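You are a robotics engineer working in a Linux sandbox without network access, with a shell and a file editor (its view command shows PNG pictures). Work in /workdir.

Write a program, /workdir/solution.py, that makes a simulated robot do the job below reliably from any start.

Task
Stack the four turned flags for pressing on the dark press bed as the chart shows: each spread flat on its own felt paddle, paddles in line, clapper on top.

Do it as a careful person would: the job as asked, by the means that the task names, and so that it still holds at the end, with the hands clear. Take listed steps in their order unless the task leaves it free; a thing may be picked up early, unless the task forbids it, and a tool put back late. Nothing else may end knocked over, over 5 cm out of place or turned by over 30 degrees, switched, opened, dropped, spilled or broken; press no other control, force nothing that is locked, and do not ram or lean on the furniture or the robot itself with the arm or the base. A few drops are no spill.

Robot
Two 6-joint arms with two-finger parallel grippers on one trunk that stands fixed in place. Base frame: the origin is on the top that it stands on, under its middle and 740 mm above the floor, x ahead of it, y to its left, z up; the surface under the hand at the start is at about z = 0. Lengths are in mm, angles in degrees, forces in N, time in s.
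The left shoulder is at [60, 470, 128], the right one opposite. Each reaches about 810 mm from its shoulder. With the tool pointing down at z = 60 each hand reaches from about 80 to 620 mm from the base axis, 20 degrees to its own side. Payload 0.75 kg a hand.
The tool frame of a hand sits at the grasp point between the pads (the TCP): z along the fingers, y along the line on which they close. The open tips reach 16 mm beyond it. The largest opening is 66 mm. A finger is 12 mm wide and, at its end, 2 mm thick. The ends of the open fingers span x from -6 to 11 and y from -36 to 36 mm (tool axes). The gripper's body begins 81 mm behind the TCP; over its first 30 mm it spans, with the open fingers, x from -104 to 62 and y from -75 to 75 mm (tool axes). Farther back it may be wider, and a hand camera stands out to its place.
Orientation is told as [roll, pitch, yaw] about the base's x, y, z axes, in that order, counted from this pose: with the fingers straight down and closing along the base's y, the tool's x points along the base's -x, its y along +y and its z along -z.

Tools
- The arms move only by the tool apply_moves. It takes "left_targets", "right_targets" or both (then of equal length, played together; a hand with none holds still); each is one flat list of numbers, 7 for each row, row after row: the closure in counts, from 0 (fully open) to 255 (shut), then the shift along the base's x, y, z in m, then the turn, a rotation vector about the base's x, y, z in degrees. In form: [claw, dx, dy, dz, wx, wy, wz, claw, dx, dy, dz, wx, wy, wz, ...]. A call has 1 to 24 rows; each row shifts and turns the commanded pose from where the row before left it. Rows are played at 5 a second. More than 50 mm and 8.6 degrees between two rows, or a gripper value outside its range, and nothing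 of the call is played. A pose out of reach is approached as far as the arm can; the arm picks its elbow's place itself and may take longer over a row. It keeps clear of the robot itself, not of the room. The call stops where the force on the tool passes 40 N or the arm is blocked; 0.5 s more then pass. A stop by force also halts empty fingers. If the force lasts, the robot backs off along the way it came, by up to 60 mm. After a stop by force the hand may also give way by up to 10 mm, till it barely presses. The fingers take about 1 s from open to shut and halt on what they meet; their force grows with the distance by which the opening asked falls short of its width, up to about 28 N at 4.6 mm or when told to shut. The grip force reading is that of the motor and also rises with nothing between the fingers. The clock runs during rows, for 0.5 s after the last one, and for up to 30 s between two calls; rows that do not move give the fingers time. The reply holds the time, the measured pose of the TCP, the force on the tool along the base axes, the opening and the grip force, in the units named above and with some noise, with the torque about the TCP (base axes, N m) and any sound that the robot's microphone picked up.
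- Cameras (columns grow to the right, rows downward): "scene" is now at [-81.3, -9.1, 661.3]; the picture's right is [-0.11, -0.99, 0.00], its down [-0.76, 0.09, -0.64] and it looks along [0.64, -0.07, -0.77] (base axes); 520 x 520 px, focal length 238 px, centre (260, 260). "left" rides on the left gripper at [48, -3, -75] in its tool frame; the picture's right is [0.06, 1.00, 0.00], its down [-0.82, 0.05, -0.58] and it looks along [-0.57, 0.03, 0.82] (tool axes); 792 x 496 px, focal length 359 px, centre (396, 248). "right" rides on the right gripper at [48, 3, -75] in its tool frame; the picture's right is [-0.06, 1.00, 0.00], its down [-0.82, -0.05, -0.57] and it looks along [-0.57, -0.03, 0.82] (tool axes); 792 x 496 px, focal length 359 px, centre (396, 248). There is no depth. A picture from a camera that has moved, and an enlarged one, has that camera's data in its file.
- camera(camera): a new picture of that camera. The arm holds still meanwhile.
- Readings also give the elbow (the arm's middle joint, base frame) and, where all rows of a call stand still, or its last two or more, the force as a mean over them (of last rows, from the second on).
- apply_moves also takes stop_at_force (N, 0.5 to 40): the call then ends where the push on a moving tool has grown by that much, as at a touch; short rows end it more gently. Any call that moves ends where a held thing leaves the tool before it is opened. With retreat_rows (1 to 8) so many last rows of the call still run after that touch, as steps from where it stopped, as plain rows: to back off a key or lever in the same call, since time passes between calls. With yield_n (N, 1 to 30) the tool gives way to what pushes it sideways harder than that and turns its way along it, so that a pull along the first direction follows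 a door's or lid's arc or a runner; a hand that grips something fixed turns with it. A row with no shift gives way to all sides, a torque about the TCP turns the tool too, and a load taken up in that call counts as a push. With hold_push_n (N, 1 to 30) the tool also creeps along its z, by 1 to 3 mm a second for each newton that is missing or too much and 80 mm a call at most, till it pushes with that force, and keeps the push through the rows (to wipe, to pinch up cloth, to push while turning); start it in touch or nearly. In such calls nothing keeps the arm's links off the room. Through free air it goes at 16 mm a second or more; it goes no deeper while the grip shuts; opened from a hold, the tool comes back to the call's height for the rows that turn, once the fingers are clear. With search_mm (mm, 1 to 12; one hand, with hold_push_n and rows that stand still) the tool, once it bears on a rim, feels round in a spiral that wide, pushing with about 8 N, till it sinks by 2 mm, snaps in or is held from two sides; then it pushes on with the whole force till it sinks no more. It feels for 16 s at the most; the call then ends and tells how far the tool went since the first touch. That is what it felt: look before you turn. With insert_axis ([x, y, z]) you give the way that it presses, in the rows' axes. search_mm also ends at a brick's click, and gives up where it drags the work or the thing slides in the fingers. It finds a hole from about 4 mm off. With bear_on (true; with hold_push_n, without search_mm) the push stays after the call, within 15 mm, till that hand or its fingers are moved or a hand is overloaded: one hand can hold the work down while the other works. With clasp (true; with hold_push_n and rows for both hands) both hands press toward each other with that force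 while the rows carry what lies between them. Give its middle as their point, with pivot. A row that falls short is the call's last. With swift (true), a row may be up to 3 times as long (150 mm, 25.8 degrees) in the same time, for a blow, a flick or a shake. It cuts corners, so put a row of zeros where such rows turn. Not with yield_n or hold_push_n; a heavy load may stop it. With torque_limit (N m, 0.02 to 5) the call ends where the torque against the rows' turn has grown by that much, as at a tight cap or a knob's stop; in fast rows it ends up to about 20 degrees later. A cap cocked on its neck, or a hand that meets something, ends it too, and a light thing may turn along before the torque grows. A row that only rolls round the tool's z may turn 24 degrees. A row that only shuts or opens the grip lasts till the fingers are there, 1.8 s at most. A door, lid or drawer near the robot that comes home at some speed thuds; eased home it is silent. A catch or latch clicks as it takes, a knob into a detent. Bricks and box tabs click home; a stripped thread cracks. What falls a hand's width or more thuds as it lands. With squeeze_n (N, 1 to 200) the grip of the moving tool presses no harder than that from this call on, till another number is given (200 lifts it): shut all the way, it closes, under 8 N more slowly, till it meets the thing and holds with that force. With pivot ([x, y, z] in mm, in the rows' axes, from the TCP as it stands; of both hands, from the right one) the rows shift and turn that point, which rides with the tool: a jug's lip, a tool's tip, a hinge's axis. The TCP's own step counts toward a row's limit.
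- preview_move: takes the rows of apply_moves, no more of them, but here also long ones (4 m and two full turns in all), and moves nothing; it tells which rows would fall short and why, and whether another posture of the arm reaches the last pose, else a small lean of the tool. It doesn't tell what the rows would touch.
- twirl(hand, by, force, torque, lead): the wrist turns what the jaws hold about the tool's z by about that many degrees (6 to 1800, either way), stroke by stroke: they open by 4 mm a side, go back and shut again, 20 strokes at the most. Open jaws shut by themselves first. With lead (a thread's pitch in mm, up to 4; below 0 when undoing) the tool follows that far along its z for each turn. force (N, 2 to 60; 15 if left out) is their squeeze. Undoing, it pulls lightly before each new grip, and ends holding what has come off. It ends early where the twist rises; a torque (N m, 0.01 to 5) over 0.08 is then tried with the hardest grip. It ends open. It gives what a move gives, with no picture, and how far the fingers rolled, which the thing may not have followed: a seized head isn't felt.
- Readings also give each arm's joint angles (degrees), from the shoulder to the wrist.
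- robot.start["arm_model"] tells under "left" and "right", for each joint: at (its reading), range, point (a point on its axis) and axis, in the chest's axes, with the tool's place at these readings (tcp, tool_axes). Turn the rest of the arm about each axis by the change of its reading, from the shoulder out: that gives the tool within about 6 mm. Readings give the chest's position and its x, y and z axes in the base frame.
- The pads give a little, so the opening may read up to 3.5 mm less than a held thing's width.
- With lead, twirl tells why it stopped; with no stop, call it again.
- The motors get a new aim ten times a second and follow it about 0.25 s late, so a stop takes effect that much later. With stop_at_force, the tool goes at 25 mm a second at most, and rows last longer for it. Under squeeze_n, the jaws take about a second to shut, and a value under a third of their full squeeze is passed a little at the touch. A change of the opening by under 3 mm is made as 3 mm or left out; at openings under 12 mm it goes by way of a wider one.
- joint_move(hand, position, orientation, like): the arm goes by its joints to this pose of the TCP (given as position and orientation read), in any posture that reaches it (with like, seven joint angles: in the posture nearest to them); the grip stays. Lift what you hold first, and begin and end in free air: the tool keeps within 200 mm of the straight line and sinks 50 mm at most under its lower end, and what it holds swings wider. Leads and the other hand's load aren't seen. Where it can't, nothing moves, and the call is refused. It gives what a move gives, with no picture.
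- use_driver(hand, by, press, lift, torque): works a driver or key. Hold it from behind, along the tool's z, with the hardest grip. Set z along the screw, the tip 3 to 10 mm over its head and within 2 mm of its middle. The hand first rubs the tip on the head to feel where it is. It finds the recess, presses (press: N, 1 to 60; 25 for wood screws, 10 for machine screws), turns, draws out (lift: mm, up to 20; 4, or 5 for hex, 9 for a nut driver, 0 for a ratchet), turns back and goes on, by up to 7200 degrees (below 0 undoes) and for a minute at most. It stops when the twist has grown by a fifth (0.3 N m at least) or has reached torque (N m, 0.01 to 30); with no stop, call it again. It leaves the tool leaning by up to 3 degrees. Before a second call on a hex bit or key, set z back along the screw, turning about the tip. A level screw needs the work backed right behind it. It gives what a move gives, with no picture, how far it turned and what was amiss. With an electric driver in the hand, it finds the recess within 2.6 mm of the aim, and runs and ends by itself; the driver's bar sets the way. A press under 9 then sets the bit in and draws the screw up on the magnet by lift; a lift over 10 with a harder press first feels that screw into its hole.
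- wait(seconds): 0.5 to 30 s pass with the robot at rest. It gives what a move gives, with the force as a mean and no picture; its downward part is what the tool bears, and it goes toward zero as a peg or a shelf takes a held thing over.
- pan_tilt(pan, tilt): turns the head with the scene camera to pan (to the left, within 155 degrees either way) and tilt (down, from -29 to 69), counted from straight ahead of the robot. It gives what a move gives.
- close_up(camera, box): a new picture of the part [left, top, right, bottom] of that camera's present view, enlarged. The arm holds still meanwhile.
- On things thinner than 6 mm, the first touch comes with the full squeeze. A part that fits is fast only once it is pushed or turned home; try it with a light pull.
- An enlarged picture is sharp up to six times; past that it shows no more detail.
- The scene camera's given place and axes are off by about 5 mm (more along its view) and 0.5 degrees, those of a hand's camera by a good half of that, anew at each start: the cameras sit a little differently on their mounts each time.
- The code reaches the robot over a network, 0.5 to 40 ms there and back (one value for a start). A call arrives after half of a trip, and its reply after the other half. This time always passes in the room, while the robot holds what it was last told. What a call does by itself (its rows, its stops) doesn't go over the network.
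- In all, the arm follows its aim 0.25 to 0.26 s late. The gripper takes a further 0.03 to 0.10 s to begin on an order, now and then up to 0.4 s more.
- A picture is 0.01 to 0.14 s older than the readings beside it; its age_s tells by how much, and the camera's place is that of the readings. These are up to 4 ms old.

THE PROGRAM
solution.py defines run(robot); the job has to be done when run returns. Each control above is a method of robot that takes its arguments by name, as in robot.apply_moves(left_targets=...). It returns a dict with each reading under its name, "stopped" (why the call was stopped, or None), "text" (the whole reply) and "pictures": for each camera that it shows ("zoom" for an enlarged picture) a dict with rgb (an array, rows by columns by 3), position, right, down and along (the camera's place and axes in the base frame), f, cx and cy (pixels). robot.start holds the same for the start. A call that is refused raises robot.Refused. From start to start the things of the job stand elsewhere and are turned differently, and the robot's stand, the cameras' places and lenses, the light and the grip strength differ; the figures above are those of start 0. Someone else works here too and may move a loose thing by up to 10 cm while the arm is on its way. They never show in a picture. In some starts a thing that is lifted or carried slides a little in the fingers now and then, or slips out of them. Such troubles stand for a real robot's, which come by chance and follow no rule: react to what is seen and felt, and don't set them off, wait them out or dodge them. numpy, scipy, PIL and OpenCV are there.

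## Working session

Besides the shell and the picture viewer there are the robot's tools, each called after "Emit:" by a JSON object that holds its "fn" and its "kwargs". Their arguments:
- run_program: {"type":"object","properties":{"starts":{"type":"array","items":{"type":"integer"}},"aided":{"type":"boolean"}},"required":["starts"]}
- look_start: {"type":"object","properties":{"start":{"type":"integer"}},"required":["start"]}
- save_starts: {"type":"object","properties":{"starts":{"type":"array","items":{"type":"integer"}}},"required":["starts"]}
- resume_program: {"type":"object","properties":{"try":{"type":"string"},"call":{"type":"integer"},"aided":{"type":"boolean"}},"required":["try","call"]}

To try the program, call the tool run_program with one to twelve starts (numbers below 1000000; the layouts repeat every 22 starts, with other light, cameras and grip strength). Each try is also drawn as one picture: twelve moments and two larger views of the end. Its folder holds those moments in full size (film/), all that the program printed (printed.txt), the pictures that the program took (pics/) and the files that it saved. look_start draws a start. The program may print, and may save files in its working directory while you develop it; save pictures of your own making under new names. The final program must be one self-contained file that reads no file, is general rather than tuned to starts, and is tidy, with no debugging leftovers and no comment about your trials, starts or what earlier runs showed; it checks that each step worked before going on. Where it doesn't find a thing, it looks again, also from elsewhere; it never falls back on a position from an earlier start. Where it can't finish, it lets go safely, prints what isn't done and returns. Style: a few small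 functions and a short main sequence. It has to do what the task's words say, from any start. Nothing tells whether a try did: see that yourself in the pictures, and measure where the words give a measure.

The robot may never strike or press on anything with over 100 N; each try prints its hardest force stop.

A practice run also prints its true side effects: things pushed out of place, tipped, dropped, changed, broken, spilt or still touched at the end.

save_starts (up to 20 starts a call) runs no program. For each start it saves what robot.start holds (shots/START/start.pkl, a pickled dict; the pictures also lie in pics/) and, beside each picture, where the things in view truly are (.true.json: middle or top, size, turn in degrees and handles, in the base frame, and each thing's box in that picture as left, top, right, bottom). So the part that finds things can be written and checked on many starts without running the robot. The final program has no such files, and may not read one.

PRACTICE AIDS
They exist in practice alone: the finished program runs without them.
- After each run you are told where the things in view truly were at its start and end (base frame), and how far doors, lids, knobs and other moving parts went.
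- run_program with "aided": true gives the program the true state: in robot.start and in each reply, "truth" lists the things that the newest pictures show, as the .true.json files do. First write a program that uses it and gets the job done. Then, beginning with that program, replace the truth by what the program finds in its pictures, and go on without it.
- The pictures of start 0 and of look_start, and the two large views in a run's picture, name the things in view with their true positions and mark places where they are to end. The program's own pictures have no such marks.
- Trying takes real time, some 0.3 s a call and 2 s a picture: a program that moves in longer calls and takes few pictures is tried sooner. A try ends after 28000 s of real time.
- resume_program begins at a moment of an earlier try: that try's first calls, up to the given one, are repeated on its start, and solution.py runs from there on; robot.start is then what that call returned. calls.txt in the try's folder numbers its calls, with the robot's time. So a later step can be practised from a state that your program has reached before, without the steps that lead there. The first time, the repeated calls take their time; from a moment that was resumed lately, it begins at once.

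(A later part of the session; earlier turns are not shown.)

Emit:
{"fn": "run_program", "kwargs": {"starts": [21003,21117,21231,21345,21459,21573,21687,21801,21915,22029,22143,22258]}}

```text
start 21003: the program ran to its end; ended at 405 s after 327 calls; force stops 0; side effects: none; picture: runs/081_start21003/film.png
truly, at the start (base frame, mm): felt paddle middle [236.0, -48.0, 19.0], turned -87.0 degrees; felt paddle middle [271.0, 86.0, 19.0], turned -92.0 degrees; felt paddle middle [276.0, 216.0, 19.0], turned -92.0 degrees; felt paddle middle [292.0, 377.0, 19.0], turned 39.0 degrees; turned deer flag middle [394.0, -505.0, 1.0], its own corners [[420.0, -543.0, 1.0], [420.0, -467.0, 1.0], [320.0, -505.0, 1.0], [320.0, -505.0, 1.0]], 100% lying open; turned holly flag middle [267.0, -396.0, 1.0], its own corners [[291.0, -435.0, 1.0], [294.0, -360.0, 1.0], [194.0, -393.0, 0.0], [194.0, -393.0, 0.0]], 100% lying open; turned star flag middle [395.0, -394.0, 1.0], its own corners [[422.0, -432.0, 1.0], [421.0, -356.0, 1.0], [322.0, -394.0, 0.0], [322.0, -394.0, 0.0]], 100% lying open; turned forest flag middle [259.0, -521.0, 1.0], its own corners [[272.0, -564.0, 1.0], [296.0, -493.0, 1.0], [189.0, -499.0, 0.0], [189.0, -499.0, 0.0]], 100% lying open; wooden clapper middle [434.0, 15.0, 40.0], turned -2.0 degrees; dark press bed middle [312.0, -268.0, 24.0], turned -69.0 degrees
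truly, at the end (base frame, mm): felt paddle middle [294.0, -234.0, 43.0], turned -68.0 degrees; felt paddle middle [295.0, -235.0, 56.0], turned -68.0 degrees; felt paddle middle [295.0, -237.0, 69.0], turned -68.0 degrees; felt paddle middle [295.0, -237.0, 82.0], turned -69.0 degrees; wooden clapper middle [309.0, -228.0, 117.0], turned -69.0 degrees; dark press bed middle [300.0, -230.0, 24.0], turned -69.0 degrees
The stack is complete.

start 21117: the program ran to its end; ended at 517 s after 430 calls; force stops 0; side effects: none; picture: runs/081_start21117/film.png
truly, at the start (base frame, mm): felt paddle middle [279.0, 7.0, 19.0], turned -90.0 degrees; felt paddle middle [179.0, 137.0, 19.0], turned -94.0 degrees; felt paddle middle [279.0, 267.0, 19.0], turned -90.0 degrees; felt paddle middle [237.0, 490.0, 19.0], turned -159.0 degrees; turned deer flag middle [394.0, -455.0, 1.0], its own corners [[420.0, -493.0, 1.0], [420.0, -417.0, 1.0], [320.0, -455.0, 1.0], [320.0, -455.0, 1.0]], 100% lying open; turned holly flag middle [267.0, -346.0, 1.0], its own corners [[291.0, -385.0, 1.0], [294.0, -310.0, 1.0], [193.0, -343.0, 0.0], [193.0, -343.0, 0.0]], 100% lying open; turned star flag middle [395.0, -344.0, 1.0], its own corners [[422.0, -382.0, 1.0], [420.0, -306.0, 1.0], [322.0, -344.0, 0.0], [322.0, -344.0, 0.0]], 100% lying open; turned forest flag middle [259.0, -471.0, 1.0], its own corners [[272.0, -515.0, 1.0], [295.0, -443.0, 1.0], [189.0, -450.0, 0.0], [189.0, -450.0, 0.0]], 100% lying open; wooden clapper middle [444.0, 72.0, 40.0], turned 0.0 degrees; dark press bed middle [339.0, -229.0, 24.0], turned -150.0 degrees; blue project board middle [339.0, 102.0, 6.0], turned -90.0 degrees; pressing chart middle [619.0, 136.0,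 133.0], turned -90.0 degrees
truly, at the end (base frame, mm): felt paddle middle [320.0, -200.0, 43.0], turned -61.0 degrees; felt paddle middle [320.0, -201.0, 56.0], turned -61.0 degrees; felt paddle middle [319.0, -201.0, 69.0], turned -61.0 degrees; felt paddle middle [319.0, -200.0, 82.0], turned -61.0 degrees; turned forest flag middle [358.0, -182.0, 88.0], its own corners [[400.0, -199.0, 88.0], [361.0, -136.0, 88.0], [297.0, -220.0, 88.0], [297.0, -220.0, 88.0]], 100% lying open; wooden clapper middle [334.0, -193.0, 117.0], turned -61.0 degrees; dark press bed middle [325.0, -196.0, 24.0], turned -151.0 degrees
The stack is complete.

start 21231: the program ran to its end; ended at 481 s after 405 calls; force stops 0; side effects: none; picture: runs/081_start21231/film.png
truly, at the start (base frame, mm): felt paddle middle [231.0, -19.0, 19.0], turned 116.0 degrees; felt paddle middle [291.0, 142.0, 19.0], turned -90.0 degrees; felt paddle middle [291.0, 272.0, 19.0], turned -90.0 degrees; felt paddle middle [265.0, 456.0, 19.0], turned -76.0 degrees; turned deer flag middle [394.0, -455.0, 1.0], its own corners [[420.0, -493.0, 1.0], [420.0, -417.0, 1.0], [320.0, -455.0, 1.0], [320.0, -455.0, 1.0]], 100% lying open; turned holly flag middle [267.0, -346.0, 1.0], its own corners [[291.0, -385.0, 1.0], [294.0, -310.0, 1.0], [193.0, -343.0, 0.0], [193.0, -343.0, 0.0]], 100% lying open; turned star flag middle [395.0, -344.0, 1.0], its own corners [[422.0, -382.0, 1.0], [421.0, -306.0, 1.0], [322.0, -344.0, 0.0], [322.0, -344.0, 0.0]], 100% lying open; turned forest flag middle [259.0, -471.0, 1.0], its own corners [[272.0, -515.0, 1.0], [295.0, -443.0, 1.0], [189.0, -450.0, 0.0], [189.0, -450.0, 0.0]], 100% lying open; wooden clapper middle [456.0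, 77.0, 40.0], turned 0.0 degrees; dark press bed middle [344.0, -260.0, 23.0], turned 159.0 degrees; blue project board middle [351.0, 107.0, 6.0], turned -90.0 degrees; pressing chart middle [625.0, 100.0, 133.0], turned -90.0 degrees
truly, at the end (base frame, mm): felt paddle middle [338.0, -216.0, 42.0], turned -103.0 degrees; felt paddle middle [338.0, -214.0, 55.0], turned -103.0 degrees; felt paddle middle [337.0, -213.0, 68.0], turned -103.0 degrees; felt paddle middle [336.0, -212.0, 81.0], turned -103.0 degrees; turned forest flag middle [376.0, -223.0, 87.0], its own corners [[394.0, -265.0, 87.0], [409.0, -191.0, 88.0], [305.0, -209.0, 87.0], [305.0, -209.0, 87.0]], 100% lying open; wooden clapper middle [352.0, -207.0, 116.0], turned -103.0 degrees; dark press bed middle [347.0, -221.0, 23.0], turned 168.0 degrees; blue project board middle [352.0, 110.0, 6.0], turned -90.0 degrees
Looking again: the left arm was stopped: stopped in row 9 (left hand): the held thing left the tool; the commanded pose is now the measured one
The stack is complete.

start 21345: the program ran to its end; ended at 473 s after 400 calls; force stops 0; side effects: none; picture: runs/081_start21345/film.png
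truly, at the start (base frame, mm): felt paddle middle [283.0, -87.0, 19.0], turned -111.0 degrees; felt paddle middle [286.0, 65.0, 19.0], turned -90.0 degrees; felt paddle middle [287.0, 195.0, 19.0], turned -90.0 degrees; felt paddle middle [287.0, 325.0, 19.0], turned -90.0 degrees; turned deer flag middle [394.0, -505.0, 1.0], its own corners [[420.0, -543.0, 1.0], [420.0, -467.0, 1.0], [320.0, -505.0, 1.0], [320.0, -505.0, 1.0]], 100% lying open; turned holly flag middle [267.0, -396.0, 1.0], its own corners [[291.0, -435.0, 1.0], [294.0, -360.0, 1.0], [194.0, -393.0, 0.0], [194.0, -393.0, 0.0]], 100% lying open; turned star flag middle [395.0, -394.0, 1.0], its own corners [[422.0, -432.0, 1.0], [421.0, -356.0, 1.0], [322.0, -394.0, 0.0], [322.0, -394.0, 0.0]], 100% lying open; turned forest flag middle [259.0, -521.0, 1.0], its own corners [[272.0, -564.0, 1.0], [296.0, -493.0, 1.0], [189.0, -499.0, 0.0], [189.0, -499.0, 0.0]], 100% lying open; wooden clapper middle [451.0, 56.0, 40.0], turned -101.0 degrees; dark press bed middle [311.0, -313.0, 23.0], turned -87.0 degrees; blue project board middle [346.0, 29.0, 6.0], turned -90.0 degrees; pressing chart middle [625.0, 50.0, 133.0], turned -90.0 degrees
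truly, at the end (base frame, mm): felt paddle middle [306.0, -290.0, 42.0], turned -90.0 degrees; felt paddle middle [306.0, -290.0, 55.0], turned -91.0 degrees; felt paddle middle [306.0, -291.0, 68.0], turned -91.0 degrees; felt paddle middle [306.0, -290.0, 81.0], turned -91.0 degrees; wooden clapper middle [323.0, -290.0, 116.0], turned 89.0 degrees; dark press bed middle [315.0, -283.0, 23.0], turned -90.0 degrees
The stack is complete.

start 21459: the program ran to its end; ended at 394 s after 348 calls; force stops 0; side effects: none; picture: runs/081_start21459/film.png
truly, at the start (base frame, mm): felt paddle middle [288.0, -34.0, 19.0], turned -90.0 degrees; felt paddle middle [287.0, 96.0, 19.0], turned -90.0 degrees; felt paddle middle [286.0, 226.0, 19.0], turned -90.0 degrees; felt paddle middle [277.0, 405.0, 19.0], turned -150.0 degrees; turned deer flag middle [394.0, -505.0, 1.0], its own corners [[420.0, -543.0, 1.0], [420.0, -467.0, 1.0], [320.0, -505.0, 1.0], [320.0, -505.0, 1.0]], 100% lying open; turned holly flag middle [267.0, -396.0, 1.0], its own corners [[291.0, -435.0, 1.0], [294.0, -360.0, 1.0], [194.0, -393.0, 0.0], [194.0, -393.0, 0.0]], 100% lying open; turned star flag middle [395.0, -394.0, 1.0], its own corners [[422.0, -432.0, 1.0], [421.0, -356.0, 1.0], [322.0, -394.0, 0.0], [322.0, -394.0, 0.0]], 100% lying open; turned forest flag middle [259.0, -521.0, 1.0], its own corners [[272.0, -564.0, 1.0], [296.0, -493.0, 1.0], [189.0, -499.0, 0.0], [189.0, -499.0, 0.0]], 100% lying open; wooden clapper middle [452.0, 32.0, 40.0], turned 0.0 degrees; dark press bed middle [321.0, -222.0, 24.0], turned 11.0 degrees; blue project board middle [347.0, 61.0, 6.0], turned -90.0 degrees; pressing chart middle [625.0, 50.0, 133.0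], turned -90.0 degrees
truly, at the end (base frame, mm): felt paddle middle [314.0, -224.0, 43.0], turned -78.0 degrees; felt paddle middle [314.0, -223.0, 56.0], turned -77.0 degrees; felt paddle middle [313.0, -223.0, 70.0], turned -77.0 degrees; felt paddle middle [311.0, -223.0, 83.0], turned -76.0 degrees; wooden clapper middle [324.0, -217.0, 118.0], turned -76.0 degrees; dark press bed middle [321.0, -222.0, 24.0], turned 11.0 degrees
The stack is complete.

start 21573: the program ran to its end; ended at 469 s after 376 calls; force stops 0; side effects: none; picture: runs/081_start21573/film.png
truly, at the start (base frame, mm): felt paddle middle [290.0, -62.0, 19.0], turned -90.0 degrees; felt paddle middle [291.0, 68.0, 19.0], turned -90.0 degrees; felt paddle middle [321.0, 221.0, 19.0], turned 94.0 degrees; felt paddle middle [251.0, 384.0, 19.0], turned -108.0 degrees; turned deer flag middle [394.0, -505.0, 1.0], its own corners [[420.0, -543.0, 1.0], [420.0, -467.0, 1.0], [320.0, -505.0, 1.0], [320.0, -505.0, 1.0]], 100% lying open; turned holly flag middle [267.0, -396.0, 1.0], its own corners [[291.0, -435.0, 1.0], [294.0, -360.0, 1.0], [194.0, -393.0, 0.0], [194.0, -393.0, 0.0]], 100% lying open; turned star flag middle [395.0, -394.0, 1.0], its own corners [[422.0, -432.0, 1.0], [421.0, -356.0, 1.0], [322.0, -394.0, 0.0], [322.0, -394.0, 0.0]], 100% lying open; turned forest flag middle [259.0, -521.0, 1.0], its own corners [[272.0, -564.0, 1.0], [296.0, -493.0, 1.0], [189.0, -499.0, 0.0], [189.0, -499.0, 0.0]], 100% lying open; wooden clapper middle [452.0, 55.0, 40.0], turned -161.0 degrees; dark press bed middle [364.0, -302.0, 23.0], turned 177.0 degrees
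truly, at the end (base frame, mm): felt paddle middle [352.0, -264.0, 42.0], turned -90.0 degrees; felt paddle middle [352.0, -265.0, 55.0], turned -90.0 degrees; felt paddle middle [352.0, -264.0, 68.0], turned -91.0 degrees; felt paddle middle [352.0, -263.0, 81.0], turned -90.0 degrees; wooden clapper middle [371.0, -264.0, 116.0], turned 90.0 degrees; dark press bed middle [360.0, -266.0, 23.0], turned 180.0 degrees
The stack is complete.

start 21687: the program ran to its end; ended at 465 s after 376 calls; force stops 0; side effects: none; picture: runs/081_start21687/film.png
truly, at the start (base frame, mm): felt paddle middle [255.0, 9.0, 19.0], turned -94.0 degrees; felt paddle middle [264.0, 139.0, 19.0], turned -94.0 degrees; felt paddle middle [272.0, 268.0, 19.0], turned -94.0 degrees; felt paddle middle [282.0, 449.0, 19.0], turned 153.0 degrees; turned deer flag middle [394.0, -505.0, 1.0], its own corners [[420.0, -543.0, 1.0], [420.0, -467.0, 1.0], [320.0, -505.0, 1.0], [320.0, -505.0, 1.0]], 100% lying open; turned holly flag middle [267.0, -396.0, 1.0], its own corners [[291.0, -435.0, 1.0], [294.0, -360.0, 1.0], [194.0, -393.0, 0.0], [194.0, -393.0, 0.0]], 100% lying open; turned star flag middle [395.0, -394.0, 1.0], its own corners [[422.0, -432.0, 1.0], [421.0, -356.0, 1.0], [322.0, -394.0, 0.0], [322.0, -394.0, 0.0]], 100% lying open; turned forest flag middle [259.0, -521.0, 1.0], its own corners [[272.0, -564.0, 1.0], [296.0, -493.0, 1.0], [189.0, -499.0, 0.0], [189.0, -499.0, 0.0]], 100% lying open; wooden clapper middle [424.0, 62.0, 40.0], turned -4.0 degrees; dark press bed middle [334.0, -222.0, 24.0], turned -166.0 degrees; blue project board middle [321.0, 100.0, 6.0], turned -94.0 degrees; pressing chart middle [621.0, 48.0, 133.0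], turned -91.0 degrees
truly, at the end (base frame, mm): felt paddle middle [308.0, -237.0, 43.0], turned -80.0 degrees; felt paddle middle [369.0, -208.0, 56.0], turned -53.0 degrees; felt paddle middle [324.0, -225.0, 69.0], turned -78.0 degrees; felt paddle middle [324.0, -225.0, 82.0], turned -78.0 degrees; turned holly flag middle [396.0, -191.0, 62.0], its own corners [[440.0, -201.0, 65.0], [391.0, -146.0, 63.0], [341.0, -238.0, 61.0], [341.0, -238.0, 61.0]], 100% lying open; wooden clapper middle [339.0, -220.0, 117.0], turned -78.0 degrees; dark press bed middle [334.0, -222.0, 24.0], turned -166.0 degrees
Looking again: the left arm was stopped: stopped in row 4 (left hand): the held thing left the tool; the commanded pose is now the measured one
Looking again: the right arm fell short of [199.   1.  31.]
The stack is complete.

start 21801: the program ran to its end; ended at 396 s after 341 calls; force stops 0; side effects: none; picture: runs/081_start21801/film.png
truly, at the start (base frame, mm): felt paddle middle [282.0, -54.0, 19.0], turned -89.0 degrees; felt paddle middle [280.0, 76.0, 19.0], turned -89.0 degrees; felt paddle middle [278.0, 206.0, 19.0], turned -89.0 degrees; felt paddle middle [272.0, 371.0, 19.0], turned 33.0 degrees; turned deer flag middle [394.0, -505.0, 1.0], its own corners [[420.0, -543.0, 1.0], [420.0, -467.0, 1.0], [320.0, -505.0, 1.0], [320.0, -505.0, 1.0]], 100% lying open; turned holly flag middle [267.0, -396.0, 1.0], its own corners [[291.0, -435.0, 1.0], [294.0, -360.0, 1.0], [193.0, -393.0, 0.0], [193.0, -393.0, 0.0]], 100% lying open; turned star flag middle [395.0, -394.0, 1.0], its own corners [[422.0, -432.0, 1.0], [420.0, -356.0, 1.0], [322.0, -394.0, 0.0], [322.0, -394.0, 0.0]], 100% lying open; turned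 forest flag middle [259.0, -521.0, 1.0], its own corners [[272.0, -565.0, 1.0], [295.0, -493.0, 1.0], [189.0, -500.0, 0.0], [189.0, -500.0, 0.0]], 100% lying open; wooden clapper middle [431.0, 189.0, 40.0], turned -3.0 degrees; dark press bed middle [357.0, -228.0, 24.0], turned 171.0 degrees
truly, at the end (base frame, mm): felt paddle middle [350.0, -227.0, 43.0], turned -99.0 degrees; felt paddle middle [349.0, -226.0, 56.0], turned -99.0 degrees; felt paddle middle [350.0, -224.0, 69.0], turned -99.0 degrees; felt paddle middle [348.0, -225.0, 83.0], turned -97.0 degrees; turned forest flag middle [385.0, -228.0, 89.0], its own corners [[404.0, -269.0, 89.0], [418.0, -196.0, 89.0], [314.0, -217.0, 88.0], [314.0, -217.0, 88.0]], 100% lying open; wooden clapper middle [368.0, -227.0, 117.0], turned -98.0 degrees; dark press bed middle [357.0, -228.0, 24.0], turned 171.0 degrees
The stack is complete.

start 21915: the program ran to its end; ended at 453 s after 383 calls; force stops 0; side effects: none; picture: runs/081_start21915/film.png
truly, at the start (base frame, mm): felt paddle middle [286.0, -42.0, 19.0], turned -91.0 degrees; felt paddle middle [287.0, 88.0, 19.0], turned -91.0 degrees; felt paddle middle [228.0, 219.0, 19.0], turned 83.0 degrees; felt paddle middle [247.0, 400.0, 19.0], turned 5.0 degrees; turned deer flag middle [394.0, -505.0, 1.0], its own corners [[420.0, -543.0, 1.0], [420.0, -467.0, 1.0], [320.0, -505.0, 1.0], [320.0, -505.0, 1.0]], 100% lying open; turned holly flag middle [267.0, -396.0, 1.0], its own corners [[291.0, -435.0, 1.0], [294.0, -360.0, 1.0], [193.0, -393.0, 0.0], [193.0, -393.0, 0.0]], 100% lying open; turned star flag middle [395.0, -394.0, 1.0], its own corners [[422.0, -432.0, 1.0], [420.0, -356.0, 1.0], [322.0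, -394.0, 0.0], [322.0, -394.0, 0.0]], 100% lying open; turned forest flag middle [259.0, -521.0, 1.0], its own corners [[272.0, -565.0, 1.0], [295.0, -493.0, 1.0], [189.0, -500.0, 0.0], [189.0, -500.0, 0.0]], 100% lying open; wooden clapper middle [451.0, 116.0, 40.0], turned 83.0 degrees; dark press bed middle [315.0, -247.0, 24.0], turned 14.0 degrees; blue project board middle [347.0, 53.0, 6.0], turned -91.0 degrees; pressing chart middle [625.0, 50.0, 133.0], turned -90.0 degrees
truly, at the end (base frame, mm): felt paddle middle [310.0, -249.0, 43.0], turned -76.0 degrees; felt paddle middle [311.0, -249.0, 56.0], turned -77.0 degrees; felt paddle middle [310.0, -248.0, 69.0], turned -77.0 degrees; felt paddle middle [309.0, -248.0, 82.0], turned -77.0 degrees; wooden clapper middle [325.0, -244.0, 117.0], turned -76.0 degrees; dark press bed middle [315.0, -247.0, 24.0], turned 14.0 degrees
The stack is complete.

start 22029: the program ran to its end; ended at 439 s after 357 calls; force stops 0; side effects: none; picture: runs/081_start22029/film.png
truly, at the start (base frame, mm): felt paddle middle [232.0, -32.0, 19.0], turned 89.0 degrees; felt paddle middle [277.0, 102.0, 19.0], turned -89.0 degrees; felt paddle middle [206.0, 231.0, 19.0], turned 95.0 degrees; felt paddle middle [266.0, 418.0, 19.0], turned 96.0 degrees; turned deer flag middle [394.0, -505.0, 1.0], its own corners [[420.0, -543.0, 1.0], [420.0, -467.0, 1.0], [320.0, -505.0, 1.0], [320.0, -505.0, 1.0]], 100% lying open; turned holly flag middle [267.0, -396.0, 1.0], its own corners [[291.0, -435.0, 1.0], [294.0, -360.0, 1.0], [194.0, -393.0, 0.0], [194.0, -393.0, 0.0]], 100% lying open; turned star flag middle [395.0, -394.0, 1.0], its own corners [[422.0, -432.0, 1.0], [421.0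, -356.0, 1.0], [322.0, -394.0, 0.0], [322.0, -394.0, 0.0]], 100% lying open; turned forest flag middle [259.0, -521.0, 1.0], its own corners [[272.0, -564.0, 1.0], [296.0, -493.0, 1.0], [189.0, -499.0, 0.0], [189.0, -499.0, 0.0]], 100% lying open; wooden clapper middle [440.0, 118.0, 40.0], turned 22.0 degrees; dark press bed middle [378.0, -262.0, 24.0], turned -162.0 degrees
truly, at the end (base frame, mm): felt paddle middle [371.0, -265.0, 43.0], turned -73.0 degrees; felt paddle middle [371.0, -264.0, 56.0], turned -73.0 degrees; felt paddle middle [370.0, -263.0, 69.0], turned -72.0 degrees; felt paddle middle [369.0, -262.0, 82.0], turned -72.0 degrees; wooden clapper middle [385.0, -257.0, 117.0], turned -73.0 degrees; dark press bed middle [378.0, -262.0, 24.0], turned -162.0 degrees
The stack is complete.

start 22143: the program ran to its end; ended at 477 s after 384 calls; force stops 0; side effects: none; picture: runs/081_start22143/film.png
truly, at the start (base frame, mm): felt paddle middle [282.0, -35.0, 19.0], turned -90.0 degrees; felt paddle middle [281.0, 95.0, 19.0], turned -90.0 degrees; felt paddle middle [280.0, 225.0, 19.0], turned -90.0 degrees; felt paddle middle [266.0, 403.0, 19.0], turned 99.0 degrees; turned deer flag middle [394.0, -505.0, 1.0], its own corners [[420.0, -543.0, 1.0], [420.0, -467.0, 1.0], [320.0, -505.0, 1.0], [320.0, -505.0, 1.0]], 100% lying open; turned holly flag middle [267.0, -396.0, 1.0], its own corners [[291.0, -435.0, 1.0], [294.0, -360.0, 1.0], [193.0, -393.0, 0.0], [193.0, -393.0, 0.0]], 100% lying open; turned star flag middle [395.0, -394.0, 1.0], its own corners [[422.0, -432.0, 1.0], [420.0, -356.0, 1.0], [322.0, -394.0, 0.0], [322.0, -394.0, 0.0]], 100% lying open; turned forest flag middle [259.0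, -521.0, 1.0], its own corners [[272.0, -565.0, 1.0], [295.0, -493.0, 1.0], [189.0, -500.0, 0.0], [189.0, -500.0, 0.0]], 100% lying open; wooden clapper middle [444.0, 132.0, 40.0], turned -2.0 degrees; dark press bed middle [319.0, -247.0, 24.0], turned -101.0 degrees
truly, at the end (base frame, mm): felt paddle middle [312.0, -246.0, 43.0], turned -101.0 degrees; felt paddle middle [312.0, -246.0, 56.0], turned -100.0 degrees; felt paddle middle [312.0, -244.0, 69.0], turned -100.0 degrees; felt paddle middle [313.0, -243.0, 82.0], turned -100.0 degrees; wooden clapper middle [334.0, -247.0, 117.0], turned -99.0 degrees; dark press bed middle [320.0, -247.0, 24.0], turned -101.0 degrees
Looking again: the right arm was stopped: stopped in row 6 (right hand): the held thing left the tool; the commanded pose is now the measured one
Looking again: the left arm was stopped: stopped in row 12 (left hand): the held thing left the tool; the commanded pose is now the measured one
The stack is complete.

start 22258: the program ran to its end; ended at 451 s after 332 calls; force stops 0; side effects: none; picture: runs/081_start22258/film.png
truly, at the start (base frame, mm): felt paddle middle [283.0, -41.0, 19.0], turned -90.0 degrees; felt paddle middle [283.0, 89.0, 19.0], turned -90.0 degrees; felt paddle middle [282.0, 219.0, 19.0], turned -90.0 degrees; felt paddle middle [294.0, 429.0, 19.0], turned -5.0 degrees; turned deer flag middle [394.0, -505.0, 1.0], its own corners [[420.0, -543.0, 1.0], [420.0, -467.0, 1.0], [320.0, -505.0, 1.0], [320.0, -505.0, 1.0]], 100% lying open; turned holly flag middle [267.0, -396.0, 1.0], its own corners [[291.0, -435.0, 1.0], [294.0, -360.0, 1.0], [194.0, -393.0, 0.0], [194.0, -393.0, 0.0]], 100% lying open; turned star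 flag middle [395.0, -394.0, 1.0], its own corners [[422.0, -432.0, 1.0], [421.0, -356.0, 1.0], [322.0, -394.0, 0.0], [322.0, -394.0, 0.0]], 100% lying open; turned forest flag middle [259.0, -521.0, 1.0], its own corners [[272.0, -564.0, 1.0], [296.0, -493.0, 1.0], [189.0, -499.0, 0.0], [189.0, -499.0, 0.0]], 100% lying open; wooden clapper middle [446.0, -97.0, 40.0], turned 104.0 degrees; dark press bed middle [372.0, -296.0, 23.0], turned 104.0 degrees
truly, at the end (base frame, mm): felt paddle middle [363.0, -276.0, 42.0], turned -78.0 degrees; felt paddle middle [364.0, -275.0, 55.0], turned -78.0 degrees; felt paddle middle [364.0, -276.0, 68.0], turned -78.0 degrees; felt paddle middle [363.0, -274.0, 81.0], turned -77.0 degrees; wooden clapper middle [379.0, -269.0, 116.0], turned 103.0 degrees; dark press bed middle [370.0, -276.0, 23.0], turned 102.0 degrees
The stack is complete.
```

```bash
cd /workdir && cat runs/081_start21687/printed.txt && ls runs/081_start21687 && ls runs/081_start21687/pics | wc -l && cat tmp/layers.py && cat tmp/replay.py && cat tmp/crop.py tmp/p2c.py
```

```text
Looking again: the left arm was stopped: stopped in row 4 (left hand): the held thing left the tool; the commanded pose is now the measured one
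Looking again: the right arm fell short of [199.   1.  31.]
The stack is complete.
calls.txt
film
film.png
pics
printed.txt
solution.py
194
# layers.py size run:x:y:heading ... : top views of the stack each time the hand leaves it
import sys,glob,json,cv2,numpy as np
S=int(sys.argv[1]); rows=[]
for a in sys.argv[2:]:
    run,x,y,h=a.split(':'); x,y,h=float(x),float(y),np.radians(float(h)+90); c=np.array([x,y])+18*np.array([np.cos(h),np.sin(h)])
    P=[(f,json.load(open(f))) for f in sorted(glob.glob(f'/workdir/runs/{run}/pics/*.json'))]
    near=[('right' in f) and np.linalg.norm(np.array(j['position'][:2])+60*np.array(j['along'][:2])-c)<150 and abs(j['position'][1]-c[1])<125 for f,j in P]+[False]
    ims=[]
    for i,(f,j) in enumerate(P):
        if near[i] and not near[i+1]:
            g=np.linspace(95,-95,S); u,v=np.meshgrid(g,g)
            z=max(min(j['position'][2]-140,100),45)
            W=np.stack([c[0]+v*np.cos(h)-u*np.sin(h),c[1]+v*np.sin(h)+u*np.cos(h),0*u+z],-1)-j['position']
            d=W@j['along']; m=[(W@j[k]/d*j['f']+j[q]).astype('f') for k,q in(('right','cx'),('down','cy'))]
            im=cv2.remap(cv2.imread(f[:-4]+'png'),*m,cv2.INTER_LINEAR); cv2.putText(im,f.split('/')[-1][:3],(2,12),0,.4,(0,255,255),1); ims.append(im)
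    cv2.putText(ims[0],run[9:],(2,S-5),0,.5,(0,255,255),1); rows.append(ims)
n=min(max(map(len,rows)),11); out=[]
for r in rows:
    for k in range(0,len(r),n): q=r[k:k+n]; out.append(np.hstack(q+[q[0]*0]*(n-len(q))))
cv2.imwrite('/workdir/tmp/a.png',np.vstack(out))
# replay.py RUN FROM TO [solution] : feed a final run's pictures through the program with ideal motions
import sys,json,pickle,glob,types
run,lo,hi=sys.argv[1],int(sys.argv[2]),int(sys.argv[3])
S=types.ModuleType('S'); exec(open(sys.argv[4] if len(sys.argv)>4 else f'/workdir/runs/{run}/solution.py').read(),S.__dict__)
globals().update({k:v for k,v in S.__dict__.items() if k not in('run','__name__')})
np.set_printoptions(precision=1,suppress=True,linewidth=200)
files=sorted((int(f.split('/')[-1].split('_')[0]),f) for f in glob.glob(f'/workdir/runs/{run}/pics/*.png'))
files=[f for f in files if f[0]>0]; N=[0]
class Done(BaseException): pass
def nxt(kind):
    if not files or files[0][0]>hi: raise Done
    n,f=files.pop(0); N[0]=n
    if kind not in f.split('/')[-1]: print('DIVERGED at',n,'wanted',kind); raise Done
    p=json.load(open(f[:-3]+'json')); p['rgb']=cv2.imread(f)[...,::-1].copy(); return p
class R:
    start=pickle.load(open(f'/workdir/shots/{run.split("start")[1]}/start.pkl','rb')); Refused=KeyError
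    def camera(s,camera):
        p=nxt(camera)
        if camera!='scene':
            a=getattr(C[0],camera); a.joints=a.solve(camera_pose(p)@inv(a.mount),a.joints)
        return {'pictures':{camera:p}}
    def close_up(s,camera,box): return {'pictures':{'zoom':nxt('zoom')}}
    def pan_tilt(s,**k): pass
C=[]; _i=Cell.__init__
def init(c,r): C.append(c); _i(c,r)
Cell.__init__=init
def follow(a,hand,stride,pivot=(0,0,0),**k):
    path=a.line(a.joints,hand,stride,pivot)
    if path is None: raise Trouble('no reach')
    t=between(a.pose,hand); a.doubt=a.doubt+(norm(t[:3])/300+norm(t[3:])/90+.01)*spread(*np.zeros(6),*DRIFT); a.joints=path[-1]; a.support=0; return np.zeros(6)
Arm.follow=follow; Arm.touch_down=lambda a,h,f:a.follow(h,4)
def press(a,*x,**k): a.gap,a.squeeze=(5,8) if a.opening==0 and 'squeeze_n' in k else (a.gap,a.squeeze)
Arm.press=press
def fingers(a,o): a.gap,a.squeeze,a.opening=(o or a.opening-25),(0 if o else 20),o
Arm.fingers=fingers
def say(*a):
    if N[0]>=lo: print(N[0],*a)
def brief(p): return '(%.0f %.0f %.1f|%.0f t%.1f)'%(*p[:3,3],heading(p),tilt(p))
def wrap(owner,name,after=None,before=None):
    old=getattr(owner,name)
    def new(*a,**k):
        c=before(*a,**k) if before else None
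        r=old(*a,**k)
        if after: after(c,r,*a,**k)
        return r
    setattr(owner,name,new)
def looked(p,v,c,arm,target=None):
    target=target or arm.load; O=[t for t in c.landmarks(arm) if t is not target]
    say('  look',arm.side[0],between(p,arm.pose),' '.join('%s %d/%d'%(t.kind[:3],t.matched,t.shown) for t in O if t.shown),*(['>',target.kind,'%d/%d'%(target.matched,target.shown),brief(target.pose)] if target else []))
wrap(Cell,'look',looked,lambda c,arm,target=None:arm.pose)
wrap(Cell,'locate',lambda p,r,c,a,t:say('    located',brief(t.pose),'%.1f'%r))
wrap(Cell,'survey',lambda p,r,c:say('survey stack',len(c.stack),*[t.kind[:3]+brief(t.pose) for t in c.things]))
wrap(S,'misfit',lambda p,r,c,t:say('  misfit',r,'top',brief(c.top.pose)) if norm(t.place-c.top.place)<80 else 0)
for nm in('move_rigid','move_flag','slide','pat_down'): wrap(S,nm,None,lambda c,a,t,*x,nm=nm:say(nm,a.side,t.kind,brief(t.pose)))
try: S.run(R())
except Done: pass
# crop.py cols run:pic:l,t,r,b ...
import sys,glob,cv2,numpy as np
cols=int(sys.argv[1]); ims=[]
for a in sys.argv[2:]:
    run,c,*b=a.split(':'); im=cv2.imread(glob.glob(f'/workdir/runs/{run}/pics/{int(c):03d}_*.png')[0])
    if b: l,t,r,d=map(int,b[0].split(',')); im=im[t:d,l:r]
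    im=cv2.resize(im,(400,300),interpolation=cv2.INTER_CUBIC); cv2.putText(im,run[9:]+' '+c,(5,20),0,.6,(0,255,255),2); ims.append(im)
ims+=[ims[0]*0]*(-len(ims)%cols)
cv2.imwrite('/workdir/tmp/a.png',np.vstack([np.hstack(ims[i:i+cols]) for i in range(0,len(ims),cols)]))
import sys,glob
run=sys.argv[1]; pics=sorted(f.split('/')[-1] for f in glob.glob(f'/workdir/runs/{run}/pics/*.png') if not f.split('/')[-1].startswith('000')); pics.sort(key=lambda p:int(p.split('_')[0]))
calls=[l.split() for l in open(f'/workdir/runs/{run}/calls.txt')]; cam=[c for c in calls if c[-1] in('camera','close_up')]
print(len(pics),len(cam),[(p,c[0]) for p,c in zip(pics,cam) if p.split('_')[0] in sys.argv[2:]])
```

View /workdir/runs/081_start21687/film.png

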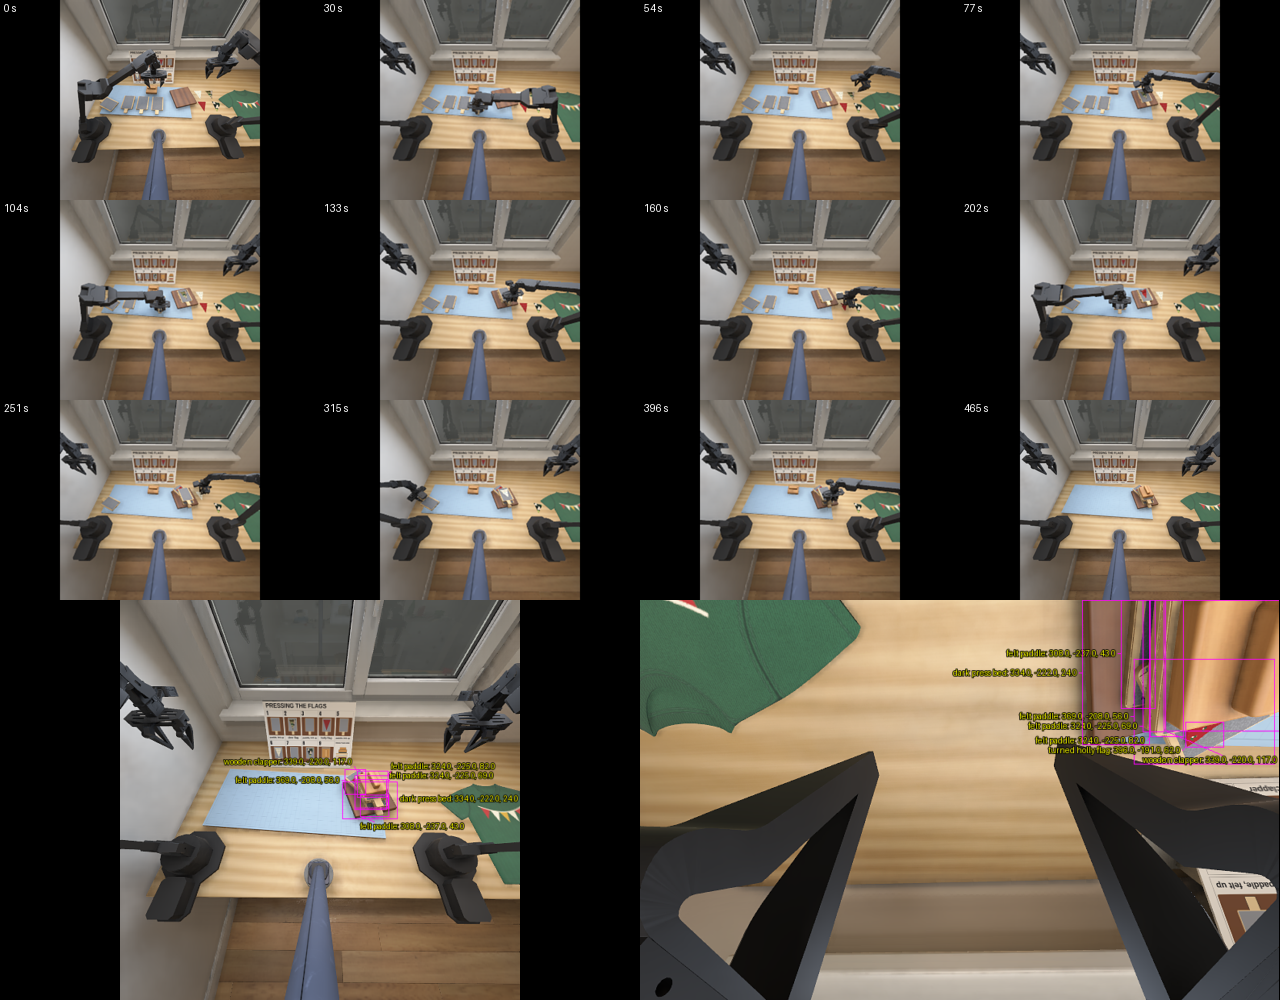

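```bash
cd /workdir && python3 tmp/layers.py 220 081_start21687:324:-225:-78
```

```text
(no output)
```

Emit:
{"fn": "save_starts", "kwargs": {"starts": [21687]}}

```text
shots/21687: start.pkl, pics/000_scene.true.json, pics/000_right.true.json, pics/000_left.true.json
```

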